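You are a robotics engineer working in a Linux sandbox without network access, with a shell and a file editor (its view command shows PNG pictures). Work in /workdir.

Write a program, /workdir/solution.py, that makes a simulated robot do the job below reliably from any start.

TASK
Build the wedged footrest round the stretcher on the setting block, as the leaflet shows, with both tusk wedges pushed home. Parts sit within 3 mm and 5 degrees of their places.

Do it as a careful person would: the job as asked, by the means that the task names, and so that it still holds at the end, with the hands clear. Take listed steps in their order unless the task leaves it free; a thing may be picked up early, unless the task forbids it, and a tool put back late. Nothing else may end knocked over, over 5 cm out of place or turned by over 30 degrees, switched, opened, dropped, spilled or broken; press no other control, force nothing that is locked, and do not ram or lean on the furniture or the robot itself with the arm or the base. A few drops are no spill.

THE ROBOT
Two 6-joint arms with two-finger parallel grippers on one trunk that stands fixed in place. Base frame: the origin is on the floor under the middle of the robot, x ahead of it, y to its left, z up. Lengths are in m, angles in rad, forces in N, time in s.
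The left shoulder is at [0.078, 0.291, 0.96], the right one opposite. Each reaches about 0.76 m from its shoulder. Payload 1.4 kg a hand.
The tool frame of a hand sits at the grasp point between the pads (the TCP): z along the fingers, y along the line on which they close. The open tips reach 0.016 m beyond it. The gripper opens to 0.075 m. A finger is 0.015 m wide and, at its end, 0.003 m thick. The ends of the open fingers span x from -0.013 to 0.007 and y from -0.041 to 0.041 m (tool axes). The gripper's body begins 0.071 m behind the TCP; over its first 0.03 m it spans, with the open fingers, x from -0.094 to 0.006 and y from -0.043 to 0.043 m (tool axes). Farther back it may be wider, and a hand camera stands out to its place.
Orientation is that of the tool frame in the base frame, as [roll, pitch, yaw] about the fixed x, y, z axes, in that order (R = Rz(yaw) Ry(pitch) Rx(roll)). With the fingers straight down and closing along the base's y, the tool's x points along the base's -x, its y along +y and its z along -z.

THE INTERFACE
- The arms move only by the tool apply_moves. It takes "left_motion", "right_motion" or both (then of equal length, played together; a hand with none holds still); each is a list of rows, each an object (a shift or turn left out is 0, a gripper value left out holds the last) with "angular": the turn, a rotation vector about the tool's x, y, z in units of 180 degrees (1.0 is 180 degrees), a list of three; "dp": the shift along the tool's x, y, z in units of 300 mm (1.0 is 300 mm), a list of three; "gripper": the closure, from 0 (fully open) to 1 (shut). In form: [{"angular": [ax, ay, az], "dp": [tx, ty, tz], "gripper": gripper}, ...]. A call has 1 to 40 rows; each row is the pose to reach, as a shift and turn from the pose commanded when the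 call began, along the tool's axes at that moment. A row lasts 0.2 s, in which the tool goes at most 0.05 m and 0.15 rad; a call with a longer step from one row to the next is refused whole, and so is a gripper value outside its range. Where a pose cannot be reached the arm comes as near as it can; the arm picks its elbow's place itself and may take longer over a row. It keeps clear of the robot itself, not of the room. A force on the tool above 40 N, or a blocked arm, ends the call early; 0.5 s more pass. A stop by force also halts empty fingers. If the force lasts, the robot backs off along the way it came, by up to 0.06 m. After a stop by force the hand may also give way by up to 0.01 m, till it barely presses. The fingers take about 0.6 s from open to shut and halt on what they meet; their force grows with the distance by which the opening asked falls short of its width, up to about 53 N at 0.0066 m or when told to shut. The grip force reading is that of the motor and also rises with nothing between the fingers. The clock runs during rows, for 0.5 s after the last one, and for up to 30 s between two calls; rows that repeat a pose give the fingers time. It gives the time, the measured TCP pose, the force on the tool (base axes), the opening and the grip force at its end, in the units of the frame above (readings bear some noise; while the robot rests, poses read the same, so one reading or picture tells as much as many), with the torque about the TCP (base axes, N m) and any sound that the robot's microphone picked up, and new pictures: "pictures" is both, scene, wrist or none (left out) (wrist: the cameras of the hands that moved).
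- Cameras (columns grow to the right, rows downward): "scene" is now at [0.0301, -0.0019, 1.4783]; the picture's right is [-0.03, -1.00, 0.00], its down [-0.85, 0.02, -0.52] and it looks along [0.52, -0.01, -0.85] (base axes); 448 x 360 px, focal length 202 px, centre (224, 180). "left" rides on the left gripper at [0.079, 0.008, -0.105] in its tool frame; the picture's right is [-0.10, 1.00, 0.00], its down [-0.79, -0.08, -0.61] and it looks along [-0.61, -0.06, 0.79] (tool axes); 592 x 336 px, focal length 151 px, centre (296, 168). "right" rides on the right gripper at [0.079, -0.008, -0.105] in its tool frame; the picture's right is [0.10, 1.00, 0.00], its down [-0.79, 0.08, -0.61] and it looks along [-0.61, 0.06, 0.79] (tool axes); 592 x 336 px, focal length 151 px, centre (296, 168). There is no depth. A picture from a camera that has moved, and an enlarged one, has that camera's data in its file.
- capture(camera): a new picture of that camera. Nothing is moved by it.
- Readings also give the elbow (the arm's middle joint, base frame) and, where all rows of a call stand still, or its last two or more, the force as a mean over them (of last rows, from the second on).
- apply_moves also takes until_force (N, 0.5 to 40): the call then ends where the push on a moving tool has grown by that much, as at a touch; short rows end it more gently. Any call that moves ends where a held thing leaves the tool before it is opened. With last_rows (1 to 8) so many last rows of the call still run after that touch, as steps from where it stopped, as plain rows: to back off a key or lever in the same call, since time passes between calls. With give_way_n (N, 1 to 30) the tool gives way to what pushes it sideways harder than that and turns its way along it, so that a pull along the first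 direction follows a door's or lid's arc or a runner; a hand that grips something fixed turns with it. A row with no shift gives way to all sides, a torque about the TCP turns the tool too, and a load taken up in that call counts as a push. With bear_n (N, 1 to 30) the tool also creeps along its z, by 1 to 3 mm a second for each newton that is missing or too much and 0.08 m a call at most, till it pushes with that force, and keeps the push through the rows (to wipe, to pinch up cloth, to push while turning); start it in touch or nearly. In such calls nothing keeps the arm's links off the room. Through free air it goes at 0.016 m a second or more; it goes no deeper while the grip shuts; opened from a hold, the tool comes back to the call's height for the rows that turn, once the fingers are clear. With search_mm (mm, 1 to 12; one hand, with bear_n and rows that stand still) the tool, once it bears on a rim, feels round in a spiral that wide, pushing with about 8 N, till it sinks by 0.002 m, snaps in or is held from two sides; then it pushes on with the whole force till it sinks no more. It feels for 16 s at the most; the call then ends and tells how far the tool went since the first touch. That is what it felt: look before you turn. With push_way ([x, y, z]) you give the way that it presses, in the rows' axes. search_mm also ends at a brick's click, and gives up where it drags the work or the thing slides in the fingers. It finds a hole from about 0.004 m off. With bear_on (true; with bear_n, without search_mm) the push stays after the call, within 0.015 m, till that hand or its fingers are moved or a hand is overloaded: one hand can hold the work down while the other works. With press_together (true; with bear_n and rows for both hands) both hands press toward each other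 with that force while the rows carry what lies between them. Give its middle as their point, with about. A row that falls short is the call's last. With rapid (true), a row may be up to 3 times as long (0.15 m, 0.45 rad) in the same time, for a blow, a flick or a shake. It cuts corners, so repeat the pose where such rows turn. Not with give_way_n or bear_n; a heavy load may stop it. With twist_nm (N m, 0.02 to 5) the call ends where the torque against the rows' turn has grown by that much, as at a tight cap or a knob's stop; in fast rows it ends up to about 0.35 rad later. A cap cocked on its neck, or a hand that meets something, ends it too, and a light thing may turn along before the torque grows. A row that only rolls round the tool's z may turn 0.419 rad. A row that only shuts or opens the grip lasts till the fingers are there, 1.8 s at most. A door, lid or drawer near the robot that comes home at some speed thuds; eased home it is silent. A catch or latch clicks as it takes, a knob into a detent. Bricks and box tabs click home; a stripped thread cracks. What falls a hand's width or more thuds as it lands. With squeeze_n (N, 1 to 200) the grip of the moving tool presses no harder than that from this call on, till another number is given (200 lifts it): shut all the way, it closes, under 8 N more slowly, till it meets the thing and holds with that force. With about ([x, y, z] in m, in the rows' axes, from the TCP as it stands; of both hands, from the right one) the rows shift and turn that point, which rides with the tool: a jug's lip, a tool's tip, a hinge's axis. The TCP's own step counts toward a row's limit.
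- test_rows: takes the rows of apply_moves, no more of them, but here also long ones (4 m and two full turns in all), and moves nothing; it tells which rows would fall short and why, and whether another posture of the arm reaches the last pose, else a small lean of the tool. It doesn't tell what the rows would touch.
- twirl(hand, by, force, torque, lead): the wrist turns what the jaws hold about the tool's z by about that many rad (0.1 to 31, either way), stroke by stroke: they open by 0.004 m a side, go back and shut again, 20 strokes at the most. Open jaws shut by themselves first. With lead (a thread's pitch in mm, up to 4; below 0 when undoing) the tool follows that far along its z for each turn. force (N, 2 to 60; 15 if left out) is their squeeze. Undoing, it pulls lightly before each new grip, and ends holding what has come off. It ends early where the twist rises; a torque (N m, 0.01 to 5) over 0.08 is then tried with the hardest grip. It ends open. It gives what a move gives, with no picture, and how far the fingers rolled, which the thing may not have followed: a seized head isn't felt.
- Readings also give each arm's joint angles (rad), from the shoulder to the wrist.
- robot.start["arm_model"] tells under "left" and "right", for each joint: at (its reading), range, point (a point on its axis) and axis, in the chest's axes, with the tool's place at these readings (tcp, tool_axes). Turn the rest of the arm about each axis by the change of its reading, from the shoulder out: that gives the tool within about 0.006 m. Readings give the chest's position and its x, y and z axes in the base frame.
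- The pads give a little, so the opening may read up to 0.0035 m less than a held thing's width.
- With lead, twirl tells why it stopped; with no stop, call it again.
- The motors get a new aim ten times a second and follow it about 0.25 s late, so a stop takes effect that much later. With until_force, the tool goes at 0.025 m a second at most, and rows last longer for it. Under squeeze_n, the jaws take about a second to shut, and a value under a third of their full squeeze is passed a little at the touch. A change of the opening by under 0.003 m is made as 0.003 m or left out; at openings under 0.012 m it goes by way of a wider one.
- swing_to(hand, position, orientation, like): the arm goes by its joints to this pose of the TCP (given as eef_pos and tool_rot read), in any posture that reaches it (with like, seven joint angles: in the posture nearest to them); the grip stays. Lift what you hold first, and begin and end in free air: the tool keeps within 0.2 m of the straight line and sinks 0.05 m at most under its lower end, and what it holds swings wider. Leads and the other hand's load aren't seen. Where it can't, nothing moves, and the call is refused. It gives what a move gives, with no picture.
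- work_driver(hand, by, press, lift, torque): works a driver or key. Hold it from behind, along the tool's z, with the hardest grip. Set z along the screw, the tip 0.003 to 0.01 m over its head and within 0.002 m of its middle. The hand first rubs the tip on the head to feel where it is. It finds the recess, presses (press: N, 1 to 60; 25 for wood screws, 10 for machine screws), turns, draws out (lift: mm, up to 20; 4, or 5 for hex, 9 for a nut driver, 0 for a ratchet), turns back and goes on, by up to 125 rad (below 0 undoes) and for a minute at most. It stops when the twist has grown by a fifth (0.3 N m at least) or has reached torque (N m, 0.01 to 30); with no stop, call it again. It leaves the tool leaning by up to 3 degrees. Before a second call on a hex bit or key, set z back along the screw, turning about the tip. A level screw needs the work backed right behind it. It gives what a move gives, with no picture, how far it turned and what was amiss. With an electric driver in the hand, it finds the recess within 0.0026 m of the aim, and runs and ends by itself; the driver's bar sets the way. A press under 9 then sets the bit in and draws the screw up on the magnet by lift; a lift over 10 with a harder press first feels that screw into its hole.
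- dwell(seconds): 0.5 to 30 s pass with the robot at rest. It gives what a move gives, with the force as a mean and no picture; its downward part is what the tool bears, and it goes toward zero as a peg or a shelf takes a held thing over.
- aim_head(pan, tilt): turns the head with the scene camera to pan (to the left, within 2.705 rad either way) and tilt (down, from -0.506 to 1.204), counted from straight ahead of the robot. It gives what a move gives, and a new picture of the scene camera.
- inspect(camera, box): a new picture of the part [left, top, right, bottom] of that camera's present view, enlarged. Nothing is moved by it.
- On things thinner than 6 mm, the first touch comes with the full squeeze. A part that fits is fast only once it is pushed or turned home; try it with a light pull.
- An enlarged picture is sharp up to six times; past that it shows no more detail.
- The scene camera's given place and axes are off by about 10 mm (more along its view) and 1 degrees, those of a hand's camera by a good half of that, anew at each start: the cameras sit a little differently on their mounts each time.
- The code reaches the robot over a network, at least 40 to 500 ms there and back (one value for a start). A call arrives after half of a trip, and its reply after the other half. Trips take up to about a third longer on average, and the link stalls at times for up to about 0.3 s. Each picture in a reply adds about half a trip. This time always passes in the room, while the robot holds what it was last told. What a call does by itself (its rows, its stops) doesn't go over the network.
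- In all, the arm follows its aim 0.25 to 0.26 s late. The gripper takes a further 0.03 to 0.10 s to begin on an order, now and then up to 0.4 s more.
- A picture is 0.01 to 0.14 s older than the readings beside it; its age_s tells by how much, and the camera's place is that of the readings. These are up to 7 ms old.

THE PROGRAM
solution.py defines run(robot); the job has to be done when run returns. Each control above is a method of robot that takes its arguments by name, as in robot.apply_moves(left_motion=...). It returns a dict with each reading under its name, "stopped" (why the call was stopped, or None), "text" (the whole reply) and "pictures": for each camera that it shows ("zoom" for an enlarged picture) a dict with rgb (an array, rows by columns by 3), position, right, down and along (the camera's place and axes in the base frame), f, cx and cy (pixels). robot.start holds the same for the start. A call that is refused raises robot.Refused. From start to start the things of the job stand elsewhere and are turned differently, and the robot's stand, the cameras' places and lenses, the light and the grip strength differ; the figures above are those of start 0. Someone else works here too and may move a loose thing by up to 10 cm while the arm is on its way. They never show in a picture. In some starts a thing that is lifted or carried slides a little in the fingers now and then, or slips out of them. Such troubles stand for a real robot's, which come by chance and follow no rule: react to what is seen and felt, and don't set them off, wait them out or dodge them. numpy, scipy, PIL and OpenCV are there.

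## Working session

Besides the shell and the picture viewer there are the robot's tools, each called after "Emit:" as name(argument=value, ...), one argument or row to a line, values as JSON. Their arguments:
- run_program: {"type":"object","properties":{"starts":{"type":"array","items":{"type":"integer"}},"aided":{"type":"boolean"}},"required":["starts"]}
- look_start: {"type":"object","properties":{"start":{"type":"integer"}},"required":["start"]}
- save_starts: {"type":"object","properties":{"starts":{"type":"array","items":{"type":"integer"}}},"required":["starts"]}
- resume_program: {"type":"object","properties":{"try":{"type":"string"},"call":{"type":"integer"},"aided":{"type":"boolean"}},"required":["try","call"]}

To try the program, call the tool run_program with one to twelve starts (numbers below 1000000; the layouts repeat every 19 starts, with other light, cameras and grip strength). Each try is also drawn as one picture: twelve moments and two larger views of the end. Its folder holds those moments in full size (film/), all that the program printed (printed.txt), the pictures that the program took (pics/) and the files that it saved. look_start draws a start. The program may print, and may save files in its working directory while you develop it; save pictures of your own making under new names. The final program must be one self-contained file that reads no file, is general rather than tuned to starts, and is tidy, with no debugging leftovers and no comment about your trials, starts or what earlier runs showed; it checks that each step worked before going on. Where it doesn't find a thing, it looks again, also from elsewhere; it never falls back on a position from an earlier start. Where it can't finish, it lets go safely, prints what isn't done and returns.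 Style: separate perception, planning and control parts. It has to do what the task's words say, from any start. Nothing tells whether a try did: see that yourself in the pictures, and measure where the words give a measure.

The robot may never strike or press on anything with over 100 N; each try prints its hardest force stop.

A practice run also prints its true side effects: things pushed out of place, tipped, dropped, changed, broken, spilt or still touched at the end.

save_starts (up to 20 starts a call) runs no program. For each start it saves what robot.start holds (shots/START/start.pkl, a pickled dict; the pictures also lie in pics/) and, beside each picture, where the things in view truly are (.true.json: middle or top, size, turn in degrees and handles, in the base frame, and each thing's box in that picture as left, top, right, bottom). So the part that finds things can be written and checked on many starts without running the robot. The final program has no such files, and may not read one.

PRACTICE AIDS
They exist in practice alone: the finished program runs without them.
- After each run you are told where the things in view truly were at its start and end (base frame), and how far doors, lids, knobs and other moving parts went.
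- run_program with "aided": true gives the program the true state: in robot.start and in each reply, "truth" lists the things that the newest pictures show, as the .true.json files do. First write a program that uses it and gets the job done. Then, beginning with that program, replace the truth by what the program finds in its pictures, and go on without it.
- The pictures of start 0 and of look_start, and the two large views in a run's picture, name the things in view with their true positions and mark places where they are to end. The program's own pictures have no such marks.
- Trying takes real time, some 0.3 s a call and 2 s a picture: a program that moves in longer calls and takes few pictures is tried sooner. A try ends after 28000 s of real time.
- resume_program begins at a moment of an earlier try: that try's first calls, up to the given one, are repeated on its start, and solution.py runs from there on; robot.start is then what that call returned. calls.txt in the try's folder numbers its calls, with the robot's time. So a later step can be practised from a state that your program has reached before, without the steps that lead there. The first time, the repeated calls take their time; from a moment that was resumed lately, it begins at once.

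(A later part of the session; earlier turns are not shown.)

```bash
cd /workdir; cat src/p_plan.py
```

```text
# ======================================================================================
# Planning: grips and ways
# ======================================================================================

PAD = 8 * MM
TRAVEL_HEIGHT = 0.905
TAKE_LEANS = np.array([0, 6, -6, 12, -12, 18, -18, 24, -24]) * DEG
LEG_RUN = 60 * MM
BACK_OFF = 70 * MM
LEG_WAY = Shape(grain=50).add_box((-10, 74), (-68, 68), (-70, 60))


def grips_of(kind):
    """All the tool's poses on a part of this kind, in the part's axes, and how far off the best hold each is."""
    yaw = 0 if kind.across is Y else np.pi / 2
    grips = [pose(hold, hand_turn(yaw + flip, tilt)) @ pose(-PAD * Z) for hold in kind.holds
             for flip in ([0, np.pi] if kind.turns == 1 else [0]) for tilt in np.arange(-90, 91, 10) * DEG]
    grips = np.array(grips)
    return grips, np.linalg.norm((grips @ pose(PAD * Z))[:, :3, 3] - kind.holds[0], axis=1)


def fill_in(corners, stride=12 * MM):
    """The poses along straight ways from corner to corner."""
    poses = list(corners[:1])
    for start, end in zip(corners, corners[1:]):
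        poses += between(start, end, int(np.linalg.norm(end[:3, 3] - start[:3, 3]) / stride) + 1)
    return np.array(poses)


class Move:
    """How a part gets to a goal: by which arm and grip, and by which shifts it leaves its place.

    For the arm to reach so far, the hand may have to lean about the part's long axis: then take differs
    from grip (both are in the part's axes), or the part arrives turned by lean.
    """

    def __init__(self, part, arm, goal, take=None, grip=None, way_out=None, lean=0 * X, cost=0.0):
        self.part, self.arm, self.goal, self.take, self.grip = part, arm, goal, take, grip
        self.way_out, self.lean, self.cost = way_out, lean, cost
        self.base, self.place, self.seat, self.gates, self.drop, self.aside = None, goal, None, (), 0.0, 0 * X

    def into(self, base, seat=None, drop=0.0, aside=0 * X):
        """The goal is a drop over a seat on the stretcher or over a hole in the peg holder, not on the table.

        The part comes down to its first gate so far aside.
        """
        self.base, self.seat, self.drop, self.aside, self.cost = base, seat, drop, aside, self.cost + 100 * drop
        self.place = shifted(inverse(base.world) @ self.goal, -drop * Z)
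        self.gates = self.part.kind.gates if seat else [13 * MM]
        return self

    def is_awkward(self):
        return np.linalg.norm(self.lean) > 7 * DEG or abs(self.grip[0, 3]) > 90 * MM or self.drop > 6 * MM


class Planner:
    def __init__(self, rig, bench):
        self.rig, self.bench, self.caution = rig, bench, 1.0
        self.shunned = []

    @property
    def least_room(self):
        return 0.08 * self.caution

    @contextlib.contextmanager
    def cautious(self, factor):
        """Plan with all margins so many times as wide."""
        self.caution *= factor
        yield
        self.caution /= factor

    def hand_gap(self, arm, angles, opening, things):
        """For each set of angles, how much room the arm has beyond a margin that grows away from the fingertips."""
        frames = arm.frames(angles)
        hand = np.vstack([PALM.skin, apply(arm.camera.local, CAMERA.skin),
                          *(shape.skin + sign * opening / 2 * Y for sign, shape in FINGERS.items())])
        links = [apply(frames[:, index], link.shape.skin) for index, link in enumerate(arm.links, 1)]
        points = np.concatenate([apply(frames[:, 6], hand), *links[1:]], axis=1)
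        margins = np.full(points.shape[1], 12 * MM)
        margins[:len(hand)] = 1.2 * MM + 0.04 * (16 * MM - hand[:, 2])
        room = np.minimum(gaps(points, things), points[..., 2] - TABLE) - margins * self.caution
        outermost = np.vstack([apply(arm.camera.local, CAMERA.box_corners()), hand[len(PALM.skin) + len(CAMERA.skin)::3]])
        return np.minimum(room.min(axis=1), self.body_gap(arm, angles, outermost) - 2 * MM * self.caution)

    def body_gap(self, arm, angles, points):
        """How far points of the hand stay from the trunk and the upper arm, as the robot itself reckons it."""
        frames = arm.chain.frames(angles)
        local = apply(np.linalg.inv(frames[:, 1]) @ frames[:, 6], points)
        from_arm = np.linalg.norm(local - np.clip(local[..., 2:], 0, arm.chain.lengths[1]) * Z, axis=-1) - 55 * MM
        return np.minimum(gaps(apply(frames[:, 6], points), [self.rig.trunk]), from_arm).min(axis=1)

    def climb(self, arm, tool, shifts, top=TRAVEL_HEIGHT):
        """The tool's corners through the shifts and then up to the top, drawn in as far as the arm needs."""
        corners = [tool] + [shifted(tool, shift) for shift in shifts]
        inward = unit((arm.chain.base[:3, 3] - tool[:3, 3]) * (1, 1, 0))
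        up = max(top - corners[-1][2, 3], 20 * MM) * Z
        tops = np.array([shifted(corners[-1], up + pull * inward) for pull in np.arange(0, 0.1, 0.01)])
        return corners + [tops[np.argmax(arm.angles_for(tops)[1] > self.least_room)]]

    def is_clear(self, arm, corners, opening, things):
        angles, room = arm.angles_for(fill_in(corners))
        return room.min() > self.least_room and self.hand_gap(arm, angles, opening, things).min() > 0

    def ways_out(self, part, things):
        """The shifts by which the part can leave its place: straight up, or first aside."""
        load = np.vstack([apply(other.world, other.shape.skin) for other in self.bench.with_riders(part)])
        things = [thing for thing in things if not thing.rides_on(part) and thing is not part.parent]
        needed = min(3 * MM, gaps(load, things).min() - 0.5 * MM)
        height = (30 if part.parent is None else 40) * MM * Z

        def room(shifts):
            return gaps(load + shifts[:, None], things, 12 * MM).min(axis=1)

        rises = np.outer(np.arange(0, 100, 8) * MM, Z)
        if room(rises).min() > needed:
            return [[height]]
        ways = []
        for angle in np.arange(16) * np.pi / 8:
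            for aside in np.outer(np.arange(15, 240, 15) * MM, rotation(angle * Z) @ part.world[:3, 0]) + 4 * MM * Z:
                if room(aside[None])[0] < needed:
                    break
                above = room(aside + rises)
                if above.min() > needed and above[4:].min() > 8 * MM:
                    ways.append([4 * MM * Z, aside, aside + height])
                    break
        return sorted(ways, key=lambda way: np.linalg.norm(way[-1]))

    def plan(self, part, goal, way_in, arms=None, things=None, leans=(0,), stays=False):
        """The handiest move of the part to the goal pose among the things, or None. One that stays is not lifted."""
        kind, start, count = part.kind, part.world, len(part.kind.symmetries)
        things = self.bench.things() if things is None else things
        others = [thing for thing in things if not thing.rides_on(part)]
        grips, off_centre = grips_of(kind)
        take_leans = TAKE_LEANS if kind in (RAIL, TREAD) else (0,)
        options = []
        for arm in arms or self.rig.arms:
            takes, take_costs = self.stances(arm, start, kind, grips, take_leans, 30 * MM)
            gives, give_costs = self.stances(arm, goal, kind, grips, leans, way_in[-1][2])
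            sight = gaps((grips @ arm.camera.local)[:, :3, 3], [Frame(np.eye(4), kind.shape)])
            blinded = np.where(sight < 18 * MM, np.inf, 50 * (40 * MM - sight))
            totals = take_costs.min(axis=1) + give_costs.min(axis=1) + off_centre * 25 + blinded
            options += [(totals[index], arm, grips[index], takes[index], take_costs[index], gives[index], give_costs[index])
                        for index in np.flatnonzero(np.isfinite(totals))]
        ways_out = self.ways_out(part, things) if options and not stays else [[30 * MM * Z]]

        def handy(arm, tools, costs, opening, obstacles):
            ranked = np.argsort(costs)[:min(14, np.isfinite(costs).sum())]
            return ranked[self.hand_gap(arm, arm.angles_for(tools[ranked])[0], opening, obstacles) > 0]

        best, least = None, np.inf
        for total, arm, grip, takes, take_costs, gives, give_costs in sorted(options, key=lambda option: option[0]):
            if total > least - 0.05 or not ways_out:
                break
            take_options = handy(arm, takes, take_costs, kind.opening, things)
            give = next((index for index in (handy(arm, gives, give_costs, kind.width + 6 * MM, others) if len(take_options) else ())
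                         if self.is_clear(arm, self.climb(arm, gives[index], way_in), kind.width, others)
                         and self.is_clear(arm, self.climb(arm, gives[index], [20 * MM * Z]), kind.width + 6 * MM, others)),
                        None)
            take, way_out = next(((index, way) for index in (() if give is None else take_options)
                                  if self.is_clear(arm, self.climb(arm, takes[index], [30 * MM * Z]), kind.opening, things)
                                  for way in ways_out
                                  if self.is_clear(arm, self.climb(arm, takes[index], way), kind.width, others)), (None, None))
            cost = np.inf if take is None else total + take_costs[take] - take_costs.min() + give_costs[give] - give_costs.min()
            if cost < least:
                own, other = kind.symmetries[take % count], kind.symmetries[give % count]
                best, least = Move(part, arm, goal @ other @ inverse(own), inverse(start) @ takes[take], own @ grip,
                                   way_out, leans[give // count] * goal[:3, 0], cost), cost
        return best

    def stances(self, arm, place, kind, grips, leans, rise):
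        """For each grip, the tool's poses on a part at this place, and how awkward each is for the arm."""
        places = [turned_about(place, place[:3, 3], lean * place[:3, 0]) @ kind.symmetries for lean in leans]
        tools = np.concatenate(places) @ grips[:, None]
        room = np.minimum(arm.angles_for(tools)[1], arm.angles_for(pose(rise * Z) @ tools)[1])
        tilt = np.arctan2(-tools[..., 2, 0], -tools[..., 2, 2])
        costs = np.abs(tilt - 10 * DEG) + 4 * np.maximum(0.4 - room, 0) + 25 * np.repeat(np.abs(leans), len(kind.symmetries))
        costs += 20 * np.maximum(TRUNK.high[0] + 25 * MM - (tools @ arm.camera.local)[..., 0, 3], 0)
        for other in self.shunned:
            near = np.linalg.norm(tools[..., :2, 3] - other[:2, 3], axis=-1) < 25 * MM
            costs += 1.5 * (near & (np.abs(tools[..., :3, :3] - other[:3, :3]).max(axis=(-2, -1)) < 0.25))
        return tools, np.where((room > self.least_room) & (np.abs(tilt) < 75 * DEG), costs, np.inf)

    def plan_fitting(self, part, seat, things=None):
        """The move that brings a part to the seat or, if it is a leg, before its tenon."""
        kind, stretcher = part.kind, self.bench.stretcher
        goal = stretcher.world @ place_of(*seat)
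        if kind is LEG:
            outward = LEG_RUN * goal[:3, 0]
            way_in, stays = [outward, outward + 30 * MM * Z], part is self.bench.occupant(seat)
            move = self.plan(part, goal, way_in, [self.rig.arms[seat[1] > 0]], things, stays=stays)
            return move and move.into(stretcher, seat)
        leans = np.array([0, 2, 4, 6, 9]) * DEG if kind in (RAIL, TREAD) else (0,)
        aside = 11 * MM * goal[:3, 0] * (kind is WEDGE)
        for drop in kind.drops:
            above = (kind.gates[0] - drop + 12 * MM) * Z
            move = self.plan(part, shifted(goal, drop * Z), [above, above + aside], things=things, leans=leans)
            if move:
                return move.into(stretcher, seat, drop, aside)
        return None

    def plan_press(self, seat):
        """The arm, and its tool's pose on the part, with which the shut fingertips best push it down into its seat."""
        bench, kind, place = self.bench, seat[0], place_of(*seat)
        part, alongs = bench.occupant(seat), {WEDGE: (2, 5), PEG: (0,)}.get(kind, (0, -40, 40, -80, 80))
        points = apply(place, [(along * MM, 0, kind.shape.high[2]) for along in alongs])
        points = apply(bench.stretcher.world, points + bench.stray_of(seat, points))
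        yaws = yaw_of(bench.stretcher.world) + np.arange(0, 360, 15) * DEG
        stances = list(itertools.product(points, yaws, np.arange(-10, 51, 10) * DEG))
        tools = np.array([pose(point, hand_turn(yaw, tilt)) @ pose(-16 * MM * Z) for point, yaw, tilt in stances])
        costs = np.array([abs(tilt) - 100 * point[2] for point, _, tilt in stances])
        others, options = [thing for thing in bench.things() if thing is not part], []
        for arm in self.rig.arms:
            room = np.minimum(*(arm.angles_for(pose(height * Z) @ tools)[1] for height in (-0.06, 0.04)))
            options += [(cost + 4 * max(0.4 - spare, 0), arm, tool)
                        for cost, tool, spare in zip(costs, tools, room) if spare > self.least_room]
        for _, arm, tool in sorted(options, key=lambda option: option[0]):
            if self.is_clear(arm, self.climb(arm, shifted(tool, -bench.height_in(seat) * Z), [30 * MM * Z]), 3 * MM, others):
                return arm, inverse(part.world) @ tool
        raise NoWay(f"the fingertips do not get at the {part.name}")

    def is_handy(self, part, seat):
        move = self.plan_fitting(part, seat)
        return move is not None and not move.is_awkward()

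    def to_come(self, kinds):
        """The parts of these kinds as they will stand in the footrest."""
        return [Frame(place_of(*seat), seat[0].shape, self.bench.stretcher) for seat in SEATS if seat[0] in kinds]

    def site(self):
        """The room that the legs need to slide on."""
        return [Frame(place_of(LEG, end), LEG_WAY, self.bench.stretcher) for end in SIGNS]

    def can_serve(self, parts, seats):
        """Whether the parts can be shared out so that one can be brought to each seat."""
        possible = functools.cache(lambda part, seat: self.plan_fitting(part, seat) is not None)
        return any(all(map(possible, order, seats)) for order in itertools.permutations(parts))

    def can_take(self, part, things=None):
        leans = TAKE_LEANS if part.kind in (RAIL, TREAD) else (0,)
        return self.plan(part, part.world, [30 * MM * Z], things=things, leans=leans) is not None

    def stays_handy(self, part):
        """Whether the part, or what it holds, can still be taken when the footrest has grown beside it."""
        bench = self.bench
        if part.kind is LEG:
            return self.can_serve(bench.loose(LEG), bench.open_seats(LEG))
        things = [thing for thing in bench.things() if thing not in bench.loose(LEG)]
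        if part.kind is not HOLDER:
            return self.can_take(part, things + self.to_come((LEG, WEDGE, RAIL, TREAD)))
        return all(self.can_take(rider, things + self.to_come([LEG] if rider.kind is WEDGE else [LEG, WEDGE, RAIL]))
                   for rider in bench.with_riders(part) if rider is not part)

    def in_the_way(self, part):
        return gaps(apply(part.world, part.shape.skin), self.site()).min() < 7 * MM

    def free_spots(self, part):
        """Where the part can be left, the nearest first: each a pose and the frame in which it is given.

        Pegs and wedges go into the holder, other parts on the bare table, clear of all things and of the
        site. The peg holder is no part of the footrest, so it gets only as far as a nudge.
        """
        bench, nudge = self.bench, part.kind is HOLDER
        if part.kind in IN_HOLDER:
            return [(place, bench.holder) for place in bench.free_sockets(part)]
        start = bench.holder_home if nudge else part.world
        reach, pitch, turns = (38 * MM, 6 * MM, np.arange(-20, 21, 4)) if nudge else (0.6, 25 * MM, np.arange(-90, 90, 15))
        shifts = np.arange(-(reach // pitch), reach // pitch + 1) * pitch
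        steps = np.array([step for step in itertools.product(shifts, shifts, turns * DEG) if np.hypot(*step[:2]) < reach])
        steps = steps[np.argsort(np.hypot(steps[:, 0], steps[:, 1]) + 0.06 * np.abs(steps[:, 2]))]
        spots = axis_turns(2, steps[:, 2] + yaw_of(start))
        spots[:, :3, 3] = np.c_[start[:2, 3] + steps[:, :2], np.full(len(steps), part.kind.lies_at)]
        outline = np.unique(np.round(part.shape.skin * (1, 1, 0) / (10 * MM)), axis=0, return_index=True)[1]
        points, table = apply(spots, part.shape.skin[outline]), bench.table
        cells = np.clip(np.round(table.cells(points)).astype(int), 0, (len(table.YS) - 1, len(table.XS) - 1))
        on_table = nudge | (table.bare[cells[..., 1], cells[..., 0]].min(axis=1) > 15 * MM)
        spots, points = spots[on_table], points[on_table]
        others = [thing for thing in bench.things() if not thing.rides_on(part)] + self.site()
        others += [] if nudge else self.to_come([TREAD])
        clear = gaps(points, others).min(axis=1) if len(spots) else np.zeros(0)
        margins = (12 * MM, 8 * MM, 4 * MM) if nudge else (30 * MM, 15 * MM)
        return [(spot, None) for least in margins for spot in spots[clear > least]]

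    def plan_shift(self, part, good):
        """A move of the part to a free spot, for which good() holds when the part lies there, best with room to spare."""
        tried, moves, apart = [], [], {HOLDER: 12, PEG: 1, WEDGE: 1}.get(part.kind, 45) * MM
        for spot, base in self.free_spots(part) if self.can_take(part) else ():
            ends = apply(spot, part.shape.box_corners())
            if any(np.abs(ends - other).max() < apart for other in tried):
                continue
            tried.append(ends)
            with part.imagined(spot, base):
                suits, goal = good(), part.world
            move = suits and self.plan(part, goal, [30 * MM * Z])
            if move:
                with part.imagined(spot, base), self.cautious(1.5):
                    move.cost += 0.1 * len(moves) + (0 if good() else 1.5)
                moves.append(move.into(base) if base else move)
            if len(tried) > 120 or any(move.cost < 1.2 + 0.4 * len(moves) for move in moves):
                break
        return min(moves, key=lambda move: move.cost, default=None)

    def plan_deposit(self, arm, part, grip, spots, drop=0.0):
        """A move that leaves the part a drop over the first of the spots that the arm gets to with this grip, or None."""
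        others = [thing for thing in self.bench.things() if not thing.rides_on(part)]
        goals = np.array([Frame(spot, parent=base).world for spot, base in spots]).reshape(-1, 1, 4, 4) @ part.kind.symmetries
        goals = pose(drop * Z) @ goals
        tools = pose(2 * MM * Z * part.tumbled) @ goals @ grip
        for spot, turn in np.argwhere(arm.angles_for(tools)[1] > 1.5 * self.least_room)[:300]:
            if self.is_clear(arm, self.climb(arm, tools[spot, turn], [30 * MM * Z]), part.kind.width + 8 * MM, others):
                move, base = Move(part, arm, goals[spot, turn]), spots[spot][1]
                return move.into(base, drop=drop) if base else move
        return None

    def plan_return(self, arm):
        """A move that leaves the held part where it came from or at another free spot, with the grip as it is."""
        part, origin = arm.held, arm.origin
        with part.imagined(origin.local, origin.parent):
            spots = self.free_spots(part)
            if abs(part.world[2, 3] - part.kind.lies_at) < 0.1 * MM and not self.in_the_way(part):
                spots.insert(0, (part.world, None))
        for factor, drop in ((1, 0), (0.6, 0), (0.2, 0), (0.2, 4), (0.2, 9), (0.2, 16), (0.2, 30)):
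            with self.cautious(factor):
                move = self.plan_deposit(arm, part, inverse(part.local), spots, drop * MM)
            if move:
                return move
        raise NoWay(f"there is no spot to put the {part.name} down")

    def plan_meeting(self, giver, part, take):
        """Where the giver best holds out a fallen part, and a grip by which the other hand can then stand it up."""
        taker, proper, random = self.rig.other(giver), part.kind.proper, np.random.default_rng(0)
        others = [thing for thing in self.bench.things() if thing is not part]
        tools = np.array([pose(point, turn) for point, turn in zip(
            random.uniform((0.33, -0.08, 0.98), (0.5, 0.08, 1.08), (3000, 3)), Rotation.random(3000, random).as_matrix())])
        angles, room = giver.angles_for(tools)
        room = np.minimum(room, giver.angles_for(tools @ pose(-BACK_OFF * Z))[1])
        chosen = np.flatnonzero(room > 3 * self.least_room)
        chosen = chosen[self.hand_gap(giver, angles[chosen], part.kind.width, others) > 20 * MM]
        grips, off_centre = grips_of(proper)
        costs = np.repeat(25 * off_centre + np.abs(np.arctan2(-grips[:, 2, 0], -grips[:, 2, 2]) - 10 * DEG), len(proper.symmetries))
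        grips = (proper.symmetries @ grips[:, None]).reshape(-1, 4, 4)
        stand_in = Part(proper, part.world @ inverse(part.kind.axes))
        spots = self.free_spots(stand_in)
        stand_in.local, stand_in.parent = inverse(take) @ inverse(part.kind.axes), giver.hand
        for grip in grips[np.argsort(costs)[:150]]:
            ways = (tools[chosen] @ stand_in.local @ grip)[:, None] @ np.array([pose(-back * Z) for back in (0, 0.03, BACK_OFF)])
            reaches, spare = taker.angles_for(ways)
            spare = np.minimum(spare.min(axis=1), room[chosen])
            for index in np.argsort(-spare)[:min(3, (spare > 3 * self.least_room).sum())]:
                with giver.imagined(angles[chosen[index]]), self.cautious(2):
                    gap = self.hand_gap(taker, reaches[index], proper.opening, [*others, *giver.all_parts(), stand_in]).min()
                if gap > 0:
                    with part.imagined(NOWHERE, None), self.cautious(1.2):
                        if self.plan_deposit(taker, stand_in, grip, spots):
                            return tools[chosen[index]], grip
                    break
        return None

    def plan_righting(self, part):
        """The move that lifts a fallen part, the tool's pose in which it is held out, and the other hand's grip."""
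        moves = filter(None, (self.plan(part, part.world, [30 * MM * Z], [arm]) for arm in self.rig.arms))
        for move in sorted(moves, key=lambda move: move.cost):
            meeting = self.plan_meeting(move.arm, part, move.take)
            if meeting:
                return move, *meeting
        return None

    def lookouts(self, points, count):
        """Arms and tool poses from which their cameras see the points best, each adding to those before it."""
        things, random, options = self.bench.things(), np.random.default_rng(0), []
        for arm in self.rig.arms:
            draws = random.uniform((0.25, -0.1, 0.92, -2, -0.3, -0.6), (0.65, 0.5, 1.0, 2, 0.3, 0), (700, 6))
            tools = np.array([pose((x, arm.sign * y, z), rotation(lean * Y) @ hand_turn(yaw, tilt))
                              for x, y, z, yaw, tilt, lean in draws])
            angles, room = arm.angles_for(tools)
            for index in np.flatnonzero(room > 3 * self.least_room)[:100]:
                camera = tools[index] @ arm.camera.local
                right, down, depth = apply(inverse(camera), points).T
                hidden = np.any([hidden_by(thing, camera[:3, 3], points) for thing in things], axis=0)
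                seen = (np.abs(right) < 1.5 * depth) & (-depth < down) & (down < 0) & (depth < 0.4) & ~hidden
                if self.hand_gap(arm, angles[[index]], FULL_OPENING, things)[0] > 15 * MM:
                    options.append((arm, tools[index], seen / np.hypot(np.hypot(right, down), depth)))
        weights = np.ones(len(points))
        for _ in range(count):
            arm, tool, seen = max(options, key=lambda option: weights @ option[2])
            weights[seen > 0] *= 0.2
            yield arm, tool

    def route(self, arm, tool, opening):
        """Joint angles that lead the arm, with what it holds, to the tool pose."""
        end, room = arm.angles_for(tool)
        if room < 0:
            raise NoWay(f"the {arm.side} arm does not reach that far")
        held = self.bench.with_riders(arm.hand)
        things = [thing for thing in self.bench.things() if thing not in held] + self.rig.other(arm).all_parts()
        load = [apply(inverse(arm.hand.world) @ part.world, part.shape.skin[::3]) for part in held]

        def slack(vias):
            corners = [arm.angles, *vias, end]
            angles = np.vstack([np.linspace(a, b, int(np.abs(b - a).max() / 0.06) + 2) for a, b in zip(corners, corners[1:])])
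            tools = arm.frames(angles)[:, 6]
            free = self.hand_gap(arm, angles, opening, things)
            for skin in load:
                points = apply(tools, skin)
                free = np.minimum(free, np.minimum(gaps(points, [*things, self.rig.trunk]), points[..., 2] - TABLE).min(axis=1))
            way = np.r_[0, np.cumsum(np.linalg.norm(np.diff(tools[:, :3, 3], axis=0), axis=1))]
            wanted = np.minimum(np.minimum(free[0] + 0.1 * way, free[-1] + 0.1 * (way[-1] - way)) - 3 * MM, 18 * MM)
            return (free - wanted).min(), (free - min(free[0], free[-1], 3 * MM)).min()

        random, best = np.random.default_rng(0), (-np.inf, None)
        ends = arm.frames(np.array([arm.angles, end]))[:, 6]
        for attempt in range(150):
            vias = []
            if attempt:
                shifts = random.uniform((-0.12, -0.06, 0), (0.03, 0.06, 0.14), (2, 3)) * min(1, 0.3 + attempt / 15)
                vias, room = arm.angles_for(np.array([shifted(*pair) for pair in zip(ends, shifts)]))
                if room.min() < self.least_room:
                    continue
            spare, least = slack(vias)
            if spare >= 0:
                return [*vias, end]
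            if least >= -1 * MM and spare > best[0]:
                best = spare, [*vias, end]
        if best[1] is None:
            raise NoWay(f"no free way for the {arm.side} arm")
        return best[1]
```

```bash
cd /workdir; grep -n 'plan rail' runs/031_start136/dbg.txt | head; awk '/plan rail/{c++} c>=1' runs/031_start136/dbg.txt | cut -c1-190 | head -90
```

```text
314:[378] plan rail [ 662. -502.  756.] ('right', array([26., -0.,  7.]), 'tilt', 50, 'yaw', -47, 92, 'lean', 6, 1, 'drop', 0) (70.3s)
453:[531] plan rail [ 396. -434.  756.] ('right', array([-4.,  0.,  9.]), 'tilt', 30, 'yaw', 61, 92, 'lean', 9, 1, 'drop', 0) (26.9s)
495:[574] plan rail [ 660. -502.  756.] ('right', array([ 5., -0.,  8.]), 'tilt', 40, 'yaw', -43, 92, 'lean', 0, 1, 'drop', 0) (0.1s)
[378] plan rail [ 662. -502.  756.] ('right', array([26., -0.,  7.]), 'tilt', 50, 'yaw', -47, 92, 'lean', 6, 1, 'drop', 0) (70.3s)
[380] look r hand[-0.   0.1 -0.5  0.   0.   0. ] rai:1.00/76 |   (0.8s)
[381]   move r err[ 2.3 -0.6  4.5  0.3 -0.4  0. ] lag[-1.4  0.3 -2.7 -0.2  0.2 -0. ]
[382] look r hand[ 0.1  0.   0.4  0.  -0.   0. ] rai:1.00/73 |   (1.2s)
[383]   move r err[ 1.4  0.   2.9  0.  -0.3 -0.2] lag[-2.2  0.3 -4.5 -0.2  0.4  0.1]
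[384]   move r err[ 1.2 -0.3  1.5 -0.1 -0.4 -0.2] lag[-2.9  0.5 -5.4 -0.2  0.6  0.2]
[385]   move r err[-1.5  0.7 -3.1 -0.2  0.5  0.4] lag[-2.   0.1 -3.5 -0.   0.3 -0. ]
[386]   move r err[-1.1 -0.6 -2.3 -0.1  0.3 -0.1] lag[-1.4  0.4 -2.2  0.1  0.1  0. ]
[387] opening 0 [0.0112]
[388]   move r err[-1.3  0.5 -6.9  0.1  0.7  0.1] lag[ 0.8 -0.3  4.1 -0.1 -0.4 -0. ]
[389]   move r err[ 1.5  0.1 -2.  -0.   0.   0.1] lag[-0.1 -0.3  5.4 -0.1 -0.5 -0.1]
[390] look r hand[0. 0. 0. 0. 0. 0.] rai:1.00/7 |   (0.6s)
[392] look r hand[-6.2 -4.4 -6.8  0.3  1.5  0.1] str:0.25/12 peg:0.93/63 leg:0.73/239 tre:0.69/23 leg:0.47/15 rai:1.00/7 peg:0.69/8 peg:0.62/9 peg:1.00/11 peg:0.52/11 | str[-1.6 -0.2  0.   0
[393]   move r err[-5.4 -2.  -9.7 -0.5  2.4 -0. ] lag[ 3.2  1.2  5.8  0.3 -1.4  0. ]
[393] >> sink right  32  
[394]   move r err[ 3.3  2.   2.7  0.3 -1.  -0. ] lag[ 1.2 -0.   4.2  0.1 -0.8  0. ]
[395]   move r err[ 1.3 -0.6  1.5 -0.  -0.5 -0. ] lag[ 0.5  0.3  3.3  0.1 -0.5  0. ]
[396]   move r err[ 0.5  1.2  0.8  0.  -0.2  0.1] lag[ 0.2 -0.3  2.8  0.  -0.4 -0. ]
[397]   move r err[ 1.5 -2.   1.7 -0.1 -0.3 -0.2] lag[-0.7  0.8  1.8  0.1 -0.2  0.1]
[398]   move r err[-0.4 -0.2  1.8 -0.2 -0.  -0. ] lag[-0.5  0.9  0.7  0.2 -0.2  0.1]
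[400] look r hand[-0.   1.   0.6  0.2  0.  -0. ] str:1.00/172 peg:0.91/91 leg:0.97/368 tre:0.86/25 leg:0.95/176 rai:1.00/134 peg:0.69/8 peg:0.82/10 peg:0.72/12 peg:0.74/12 wed:1.00/19 wed:1.
[401]   move r err[ 0.4  2.4 -0.5  0.4 -0.1  0.1] lag[-0.8 -0.5  1.   0.  -0.2  0. ]
[402]   move r err[ 1.5  1.6  7.6  0.  -0.8  0.2] lag[-1.7 -1.5 -3.6 -0.   0.3 -0.1]
[403]   move r err[ 0.4 -1.5 -0.1  0.1  0.1 -0. ] lag[-1.9 -0.5 -3.5 -0.1  0.3 -0.1]
[404]   move r err[-0.1  0.3 -0.5 -0.1 -0.  -0. ] lag[-1.9 -0.7 -3.2 -0.   0.3 -0.1]
[405]   move r err[ 1.   0.  10.5  0.4 -1.  -0.2] lag[-2.2 -0.7 -3.2 -0.2  0.6 -0. ]
[406]   move r err[ 2.3  0.3 13.8  0.6 -0.8  0.1] lag[-2.9 -0.8 -3.2 -0.3  0.8 -0. ]
[407]   move r err[-0.6 -1.   0.4 -0.   0.5  0.1] lag[-2.5 -0.2 -3.5 -0.3  0.5 -0.1]
[408]   move r err[-0.5  0.1  0.6  0.   0.1  0.1] lag[-2.2 -0.3 -3.8 -0.3  0.5 -0.2]
[409]   move r err[ 1.4  0.7  9.7  0.1 -0.9 -0.1] lag[-2.7 -0.5 -3.8 -0.4  0.7 -0.1]
[410]   move r err[ 3.9 -1.6  7.   0.3 -1.2 -0.2] lag[-3.8 -0.1 -3.8 -0.5  1.1 -0.1]
[410] >> sink right  16  
[411]   move r err[-0.9  2.   4.2  0.1  0.4  0.1] lag[-3.3 -1.3 -6.3 -0.5  0.8 -0.1]
[412]   move r err[-0.6  0.5  3.9  0.3  0.1 -0.1] lag[-2.9 -1.6 -8.7 -0.7  0.8 -0. ]
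[413]   move r err[ 0.  -0.1  3.8  0.3  0.1 -0. ] lag[-3.  -1.5 -9.3 -0.9  0.8 -0. ]
[414]   move r err[-0.3  1.2  3.4  0.3  0.1 -0. ] lag[-2.8 -2.2 -9.1 -1.1  0.7 -0. ]
[415]   move r err[-0.2  0.5  3.8  0.3  0.  -0.1] lag[-2.7 -2.5 -9.3 -1.2  0.7  0. ]
[417] look r hand[-0.7 -0.3 -0.4  0.   0.1  0. ] str:1.00/158 peg:0.86/35 leg:0.96/392 tre:1.00/18 leg:0.95/146 rai:1.00/130 peg:1.00/4 peg:1.00/3 wed:1.00/19 wed:0.65/49 | str[0.2 1.7 0.  0
[418]   move r err[-0.7 -1.5  2.1 -0.2  0.1 -0.1] lag[-2.3 -1.7 -8.2 -0.9  0.6  0.1]
[419]   move r err[-0.5 -0.8  2.6 -0.1  0.3 -0.1] lag[-2.  -1.2 -8.5 -0.8  0.5  0.1]
[420]   move r err[-0.7  0.3  3.3 -0.1 -0.2 -0.1] lag[-1.6 -1.4 -9.  -0.8  0.6  0.2]
[421]   move r err[-0.2 -0.5  2.8 -0.1  0.1 -0. ] lag[-1.4 -1.1 -8.7 -0.7  0.5  0.2]
[422]   move r err[ 0.1 -0.6  3.1 -0.   0.  -0. ] lag[-1.5 -0.7 -8.9 -0.7  0.5  0.2]
[423]   move r err[-1.1  0.7 13.1  0.1  0.3  0.1] lag[-1.2 -0.9 -7.  -0.7  0.4  0.2]
[424]   move r err[-1.7  0.8 15.9  0.3  0.3 -0. ] lag[-0.7 -1.1 -7.  -0.8  0.3  0.2]
[425]   move r err[0.7 1.  1.2 0.3 0.6 0.1] lag[-1.1 -1.7 -7.7 -0.9 -0.1  0.1]
[426]   move r err[-0.5  0.9  0.5  0.2  0.3 -0.1] lag[-0.8 -2.3 -7.3 -1.1 -0.2  0.2]
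[427]   move r err[-0.5  1.4  1.3  0.2  0.1 -0.1] lag[-0.5 -3.1 -7.8 -1.1 -0.3  0.2]
[428]   move r err[-0.3 -0.1  0.6  0.2  0.1 -0. ] lag[-0.3 -3.1 -7.4 -1.1 -0.4  0.2]
[429]   move r err[-1.1 -0.1 12.   0.4 -0.1 -0.1] lag[ 0.1 -3.1 -7.  -1.1 -0.4  0.3]
[430]   move r err[-1.4  0.3 15.6  0.5  0.1 -0. ] lag[ 0.5 -3.2 -7.  -1.3 -0.4  0.3]
[431]   move r err[-0.5  0.3 -0.1  0.3  0.5 -0.2] lag[ 0.8 -3.4 -7.  -1.4 -0.7  0.4]
[432]   move r err[-0.1  0.1  0.3  0.4  0.   0. ] lag[ 0.8 -3.4 -7.2 -1.2 -0.7  0.4]
[434] look r hand[-0.7 -0.7 -0.4 -0.1  0.1 -0. ] str:1.00/158 peg:1.00/34 leg:0.94/389 tre:0.94/15 leg:0.96/146 rai:0.97/129 peg:1.00/5 wed:1.00/19 wed:1.00/56 | str[0.4 1.6 0.  0.  0.  0.3]
[435]   move r err[ 0.6 -0.8  2.6  0.2 -0.1 -0.2] lag[ 0.5 -3.  -8.6 -1.1 -0.7  0.5]
[436]   move r err[-0.6 -1.1  0.5  0.1  0.3 -0.2] lag[ 0.9 -2.3 -7.3 -1.1 -0.9  0.6]
[437]   move r err[ 1.2 -0.6  2.9  0.1 -0.2  0. ] lag[ 0.2 -2.  -8.8 -1.1 -0.7  0.6]
[438]   move r err[ 1.2 -0.3  2.4  0.1 -0.1 -0. ] lag[-0.5 -1.8 -8.5 -1.1 -0.7  0.6]
[439]   move r err[-2.1 -0.7 -0.1  0.1  0.1 -0.1] lag[ 0.7 -1.4 -6.9 -1.  -0.8  0.7]
[440]   move r err[-1.6  0.4 10.6  0.4  0.4 -0.1] lag[ 1.2 -1.5 -6.9 -1.1 -0.9  0.7]
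[441]   move r err[-2.   0.1 14.   0.5  0.5 -0.2] lag[ 1.8 -1.5 -6.9 -1.2 -1.   0.8]
[442]   move r err[ 0.2  0.9 -0.8  0.1  0.5 -0. ] lag[ 1.7 -2.1 -6.5 -1.3 -1.3  0.8]
[443]   move r err[ 0.4 -0.5 -0.7  0.1  0.4 -0.1] lag[ 1.5 -1.7 -6.  -1.1 -1.2  0.8]
[444]   move r err[ 0.4  0.1 -0.6  0.2  0.6  0. ] lag[ 1.3 -1.8 -5.7 -1.1 -1.3  0.8]
[445]   move r err[-1.2  0.3  9.1  0.4  0.5 -0.3] lag[ 1.6 -1.9 -5.7 -1.1 -1.1  0.9]
[446]   move r err[-1.7  0.3 12.7  0.4  0.4 -0.2] lag[ 2.1 -2.  -5.7 -1.2 -1.2  1. ]
[447]   move r err[-0.4  0.1 -0.4 -0.   0.5  0. ] lag[ 2.4 -2.  -5.5 -1.2 -1.6  1. ]
[449] look r hand[-0.7 -0.6 -0.8 -0.1  0.  -0. ] str:1.00/158 peg:1.00/34 leg:0.94/388 tre:0.75/8 leg:0.98/138 rai:0.96/129 tre:0.00/2 peg:1.00/5 wed:1.00/19 wed:0.83/53 |   (1.4s)
[450]   move r err[-2.2 -0.7 -8.4 -0.1  1.8 -0.1] lag[ 3.7 -1.6 -0.4 -1.  -2.1  1. ]
[451]   move r err[ 3.  -0.5  3.6  0.  -0.3 -0.2] lag[ 1.9 -1.4 -2.6 -1.  -0.8  1.1]
[452]   move r err[ 1.2 -0.1  1.3 -0.   0.2 -0.2] lag[ 1.1 -1.3 -3.3 -0.9 -0.9  1.1]
[453]   move r err[ 1.5 -0.7  0.6 -0.1  0.2 -0.2] lag[ 0.2 -0.8 -3.7 -0.9 -1.   1.1]
[454]   move r err[ 0.3 -0.7 -0.1  0.1  0.3 -0.2] lag[ 0.1 -0.4 -3.7 -0.9 -1.2  1.1]
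[455]   move r err[ 2.6  0.1 15.6  0.3 -0.9 -0. ] lag[-0.7 -0.4 -3.7 -1.  -0.7  1. ]
[456]   move r err[-1.6  0.4 12.5  0.3  0.5 -0.2] lag[-0.2 -0.5 -3.7 -1.1 -0.9  1.1]
[457]   move r err[-0.3 -0.4 -0.9 -0.   0.5 -0.1] lag[-0.  -0.3 -3.1 -1.1 -1.2  1.1]
[458]   move r err[-1.  -0.8 -0.2 -0.1  0.3 -0.2] lag[ 0.6  0.2 -3.  -0.9 -1.2  1.1]
[459]   move r err[-2.  -0.7 -2.9 -0.2  1.  -0.2] lag[ 1.8  0.6 -1.3 -0.8 -1.6  1.1]
[460]   move r err[ 1.8 -0.7  0.9 -0.3  0.1 -0.2] lag[ 0.7  1.  -1.8 -0.6 -1.   1.1]
[461]   move r err[ 0.6 -0.4 -0.4 -0.2  0.3 -0. ] lag[ 0.4  1.3 -1.5 -0.5 -1.2  1. ]
[462]   move r err[ 1.7  0.2 13.9  0.2 -0.6 -0. ] lag[-0.1  1.2 -1.5 -0.5 -0.8  1. ]
[463]   move r err[-1.9  0.7 12.7  0.2  0.5 -0.3] lag[ 0.4  1.  -1.5 -0.6 -1.   1.1]
[464]   move r err[ 1.4  0.3 -0.3  0.1  0.2  0. ] lag[-0.4  0.8 -1.4 -0.6 -1.1  1.1]
[465]   move r err[-0.7  0.6 -0.   0.1  0.4 -0. ] lag[ 0.   0.5 -1.4 -0.7 -1.2  1. ]
[466]   move r err[ 1.8  0.5  0.9  0.   0.1 -0. ] lag[-1.1  0.2 -1.9 -0.7 -1.1  1. ]
[467]   move r err[-1.8  0.7 -1.4 -0.2  0.5  0. ] lag[ 0.  -0.2 -1.1 -0.6 -1.3  1. ]
[468]   move r err[-0.6  0.6 -0.7 -0.1  0.4 -0. ] lag[ 0.4 -0.6 -0.7 -0.6 -1.3  1. ]
[470] look r hand[-0.6 -0.8 -1.2 -0.2  0.  -0. ] str:1.00/158 peg:1.00/34 leg:0.91/395 tre:0.78/6 leg:0.98/142 rai:1.00/130 tre:0.57/5 peg:1.00/5 wed:1.00/18 wed:1.00/58 | str[0.1 1.5 0.  0.
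[471]   move r err[ 0.5 -1.2  0.3 -0.1  0.3 -0.3] lag[ 0.1  0.2 -0.9 -0.5 -1.2  1.1]
[472]   move r err[ 0.2 -1.2 -0.4  0.   0.3 -0.2] lag[-0.   0.9 -0.6 -0.5 -1.2  1.1]
```

```bash
cd /workdir; cat dev/t47.py dev/ld.py dev/tr.py; grep -nE '^\[(21[5-9]|22[0-9]|23[0-5])\]' runs/031_start128/dbg.txt | cut -c1-230
```

```text
exec(open('/workdir/dev/ld.py').read())
import os,functools,time; os.chdir('/tmp')
loadlog=functools.lru_cache(1)(loadlog)
cases=pickle.load(open('/tmp/cases.pkl','rb'))
def hop(self,frames,strides,reaches=(8,4,3),rounds=1,ex=False):
    best=self.merit(),self.state; base=np.zeros_like(self.state)
    for r in range(rounds):
        m0=best[0]
        for frame in frames:
            columns=self.unknowns[frame]
            for step in np.vstack([np.eye(6)[:3]*s*MM for s in strides]):
                z=np.linalg.lstsq(columns,step,rcond=None)[0]
                if np.linalg.norm(columns@z)<0.7*np.linalg.norm(step): continue
                state=base.copy(); state[self.part_of(frame)]+=z
                self.set(state)
                self.refine(reaches)
                best=max(best,(self.merit(),self.state),key=lambda b:b[0])
        if best[0]<m0+20: break
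        base=np.zeros_like(base)
        for frame in frames: base[self.part_of(frame)]=best[1][self.part_of(frame)]
    self.set(best[1]); return self.refine((3,))
for run,n,w,c in cases:
    if c<300 or (c<1000 and run[-3:] not in ('125','117')): continue
    J=relook(run,n); b=J.bench
    so=sys.stdout; sys.stdout=open('/dev/null','w'); J.go(); sys.stdout=so
    f=J.eyes.last; arm=[a for a in J.rig.arms if a.hand in f.unknowns][0]; m0=f.merit(); s0=f.support()[0]; rel=lambda:inverse(b.stretcher.world)@(arm.held or arm.hand).world; hf=rel(); st=f.state; out=[]
    for name,kw in dict(a=dict(frames=[arm.hand],strides=(2.5,-2.5,5,-5)),b=dict(frames=[arm.hand],strides=(3,-3),rounds=3),c=dict(frames=[arm.hand,b.stretcher],strides=(3,-3),rounds=3),d=dict(frames=[arm.hand],strides=(3.5,-3.5),rounds=3,reaches=(12,8,4,3))).items():
        t=time.time(); f.set(st); f.refine((3,)); hop(f,**kw)
        out.append(f'{name} {f.merit():.0f}/{f.support()[0]:.2f} {np.round(rel()[:3,3]*1e3,1)} {time.time()-t:.0f}s')
    print(run[-3:],n,f'{m0:.0f}/{s0:.2f}',np.round(hf[:3,3]*1e3,1),' | '.join(out),flush=True)
exec(open('/workdir/dev/t17.py').read().split("if __name__")[0])
def loadlog(run):
    L=pickle.load(open(f'/workdir/runs/{run}/log.pkl','rb')); return L
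def dec(p): return dict(p,rgb=cv2.imdecode(p['rgb'],1))
def load(run,n):
    L=loadlog(run); st=dict(L[0]['r']); st['pictures']={k:dec(p) for k,p in st['pictures'].items()}
    _G['rec']=F=Fake(st); J=Job(F); b=J.bench
    S=[s for s in pickle.load(open(f'/workdir/runs/{run}/states.pkl','rb')) if s['n']<=n][-1]
    fr=[*b.parts,*[a.hand for a in J.rig.arms]]
    for p,(l,i) in zip(b.parts,S['parts']): p.local,p.parent=l,None if i is None else fr[i]
    b.block.parent=None; b.block.local,b.holder_home=S['block'],S['home']; b.table=FakeTable(S['block']); b.table.bare=S['bare'].astype(float)
    b.leaflets=[Frame(l,Shape(grain=100).add_solid(k/MM),name='leaflet') for l,k in S['leaflets']]; J.eyes.head.local=S['head']
    for a,d in zip(J.rig.arms,S['arms']):
        a.state,a.covariance,a.opening,a.rest,a.rest_place=d['state'],d['covariance'],d['opening'],d['rest'],d['rest_place']; a.camera.local=d['mount']; a.sense(d['reading']); a.command=a.reading
    def put(m): print('   SHIFT',m.part.name,m.arm.side,'lean',round(np.linalg.norm(difference(m.take,m.grip)[3:])/DEG),np.round(m.way_out[-1]*1e3),_six(difference(m.goal,m.part.world))[[0,1,5]]); m.part.local,m.part.parent=m.place,m.base
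    J.skills.pick=lambda m:None; J.skills.deliver=put; J.L=L
    return J
def relook(run,n,snap=None):
    """replay the look that ended at call n"""
    J=load(run,max(n,pickle.load(open(f'/workdir/runs/{run}/states.pkl','rb'))[0]['n'])); b=J.bench; fr=[*b.parts,*[a.hand for a in J.rig.arms]]
    S=snap or [s for s in pickle.load(open(f'/workdir/runs/{run}/snaps.pkl','rb')) if s['n']<n][-1]
    for p,(l,i) in zip(b.parts,S['parts']): p.local,p.parent=l,None if i is None else fr[i]
    J.eyes.head.local=S['head']
    for a,d in zip(J.rig.arms,S['arms']):
        a.state,a.covariance,a.opening,a.rest,a.rest_place=d['state'],d['covariance'],d['opening'],d['rest'],d['rest_place']; a.camera.local=d['mount']; a.sense(d['reading']); a.held=None if d['held'] is None else b.parts[d['held']]
    it=iter(J.L[S['n']+1:]); J.eyes.samples['scene']=dec(J.L[6]['r']['pictures']['scene']) if 'scene' in J.L[6]['r']['pictures'] else J.eyes.samples['scene']
    J.eyes.enlarge=lambda *a:dec(next(it)['r']['pictures']['zoom'])
    arm=J.rig.arms[S['arm']=='right']
    J.go=lambda:J.eyes.look(arm,S['focus'],S['close'],{b.parts[i]:v for i,v in S['doubts'].items()},**S['k'])
    return J
"""tr.py run name n0 n1 : truth and estimate relative to the stretcher"""
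exec(open('/workdir/dev/ld.py').read())
run,name,n0,n1=sys.argv[1],sys.argv[2],int(sys.argv[3]),int(sys.argv[4])
L=loadlog(run); K=pickle.load(open(f'/workdir/runs/{run}/looks.pkl','rb')); st=None
for k in K:
    n=k['n']; T=[t for l in L[n-2:n+1] for t in l['r'].get('truth',[])]
    st=([t for t in T if t['name']=='tenoned stretcher'] or [st])[-1]
    if not n0<=n<=n1: continue
    S=[w for nm,w,p in k['parts'] if nm=='stretcher'][0]; Tt=upright(st['centre'],st['yaw']*DEG)
    for nm,w,p in k['parts']:
        if nm==name and (p=='hand' or len(sys.argv)>5):
            e=inverse(S)@w; c=[t for t in T if KINDS.get(t['name']) and KINDS[t['name']].name==name]
            t=min(c,key=lambda t:np.linalg.norm(np.array(t['centre'])-w[:3,3])) if c else None
            rr=[l['r'] for l in L[:n+1] if 'left_joint angles' in l['r']][-1]
            print(n,'est',np.round(e[:3,3]*1e3,1),'yaw',round(yaw_of(w)/DEG,1),'tilt',round(np.arccos(w[2,2])/DEG,1),np.round(e[:2,2]/DEG,1),'| true',t and (np.round(apply(inverse(Tt),t['centre'])*1e3),t['yaw'],t['tilt']),st['centre'],st['yaw'],'elbow',round(rr[k['arm']+'_joint angles'][3],2),'F',rr[k['arm']+'_wrist_force'])
174:[215]   move r err[-1.  -0.5 -4.1  0.1  0.7 -0.2] lag[ 0.  -1.5 -2.8 -0.1  0.3 -0.1]
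175:[216]   move r err[-2.1 -0.7  5.5  0.4  0.7 -0.2] lag[ 0.6 -1.3 -2.8 -0.2  0.1 -0.1]
176:[217]   move r err[-0.3  0.4  0.  -0.   0.2  0.1] lag[0. 0. 0. 0. 0. 0.]
177:[218] opening 0.0191 [0.019]
178:[219]   move r err[-1.   0.5 -0.9  0.  -0.   0.2] lag[ 0.6 -0.3  0.5 -0.   0.  -0.1]
179:[220]   move r err[-0.4  0.5 -3.6 -0.1  0.7 -0. ] lag[ 0.9 -0.6  2.7  0.1 -0.4 -0.1]
180:[222] look r hand[-3.1 -0.  -2.  -0.   0.1  0.1] str:1.00/182 peg:0.94/57 leg:0.95/518 rai:1.00/181 tre:0.98/32 leg:0.97/230 rai:0.97/253 tre:1.00/7 peg:1.00/11 wed:0.88/14 wed:1.00/54 | str[ 2.2 -0.1  0.   0.   0.  -0.1] rai[
181:[222] FITTED rail 0 1 [-0.1 -0.4  0.4] 0.3 662s 
182:[222] plan rail [456.  23. 756.] ('right', array([-65.,   0.,   8.]), 'tilt', 40, 'yaw', 96, 91, 'lean', 0, 1, 'drop', 0) (1.2s)
183:[224] look r hand[0. 0. 0. 0. 0. 0.] str:0.81/81 peg:0.29/134 rai:0.85/74 tre:0.80/65 leg:0.44/163 rai:0.54/57 tre:0.42/36 peg:0.12/11 peg:0.57/13 peg:0.38/18 |  LOST ['peg holder'] (6.2s)
185:[224] >> take_stock
186:[224] >> retire left
187:[224] >> retire right
188:[225] opening 0.0322 [0.0321]
189:[235] map None
190:[235] >> seek peg holder
191:[235] contest peg holder 7 [407.   1.] kind 0 [344. -35. 751.] tilt 1 (2s)
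```

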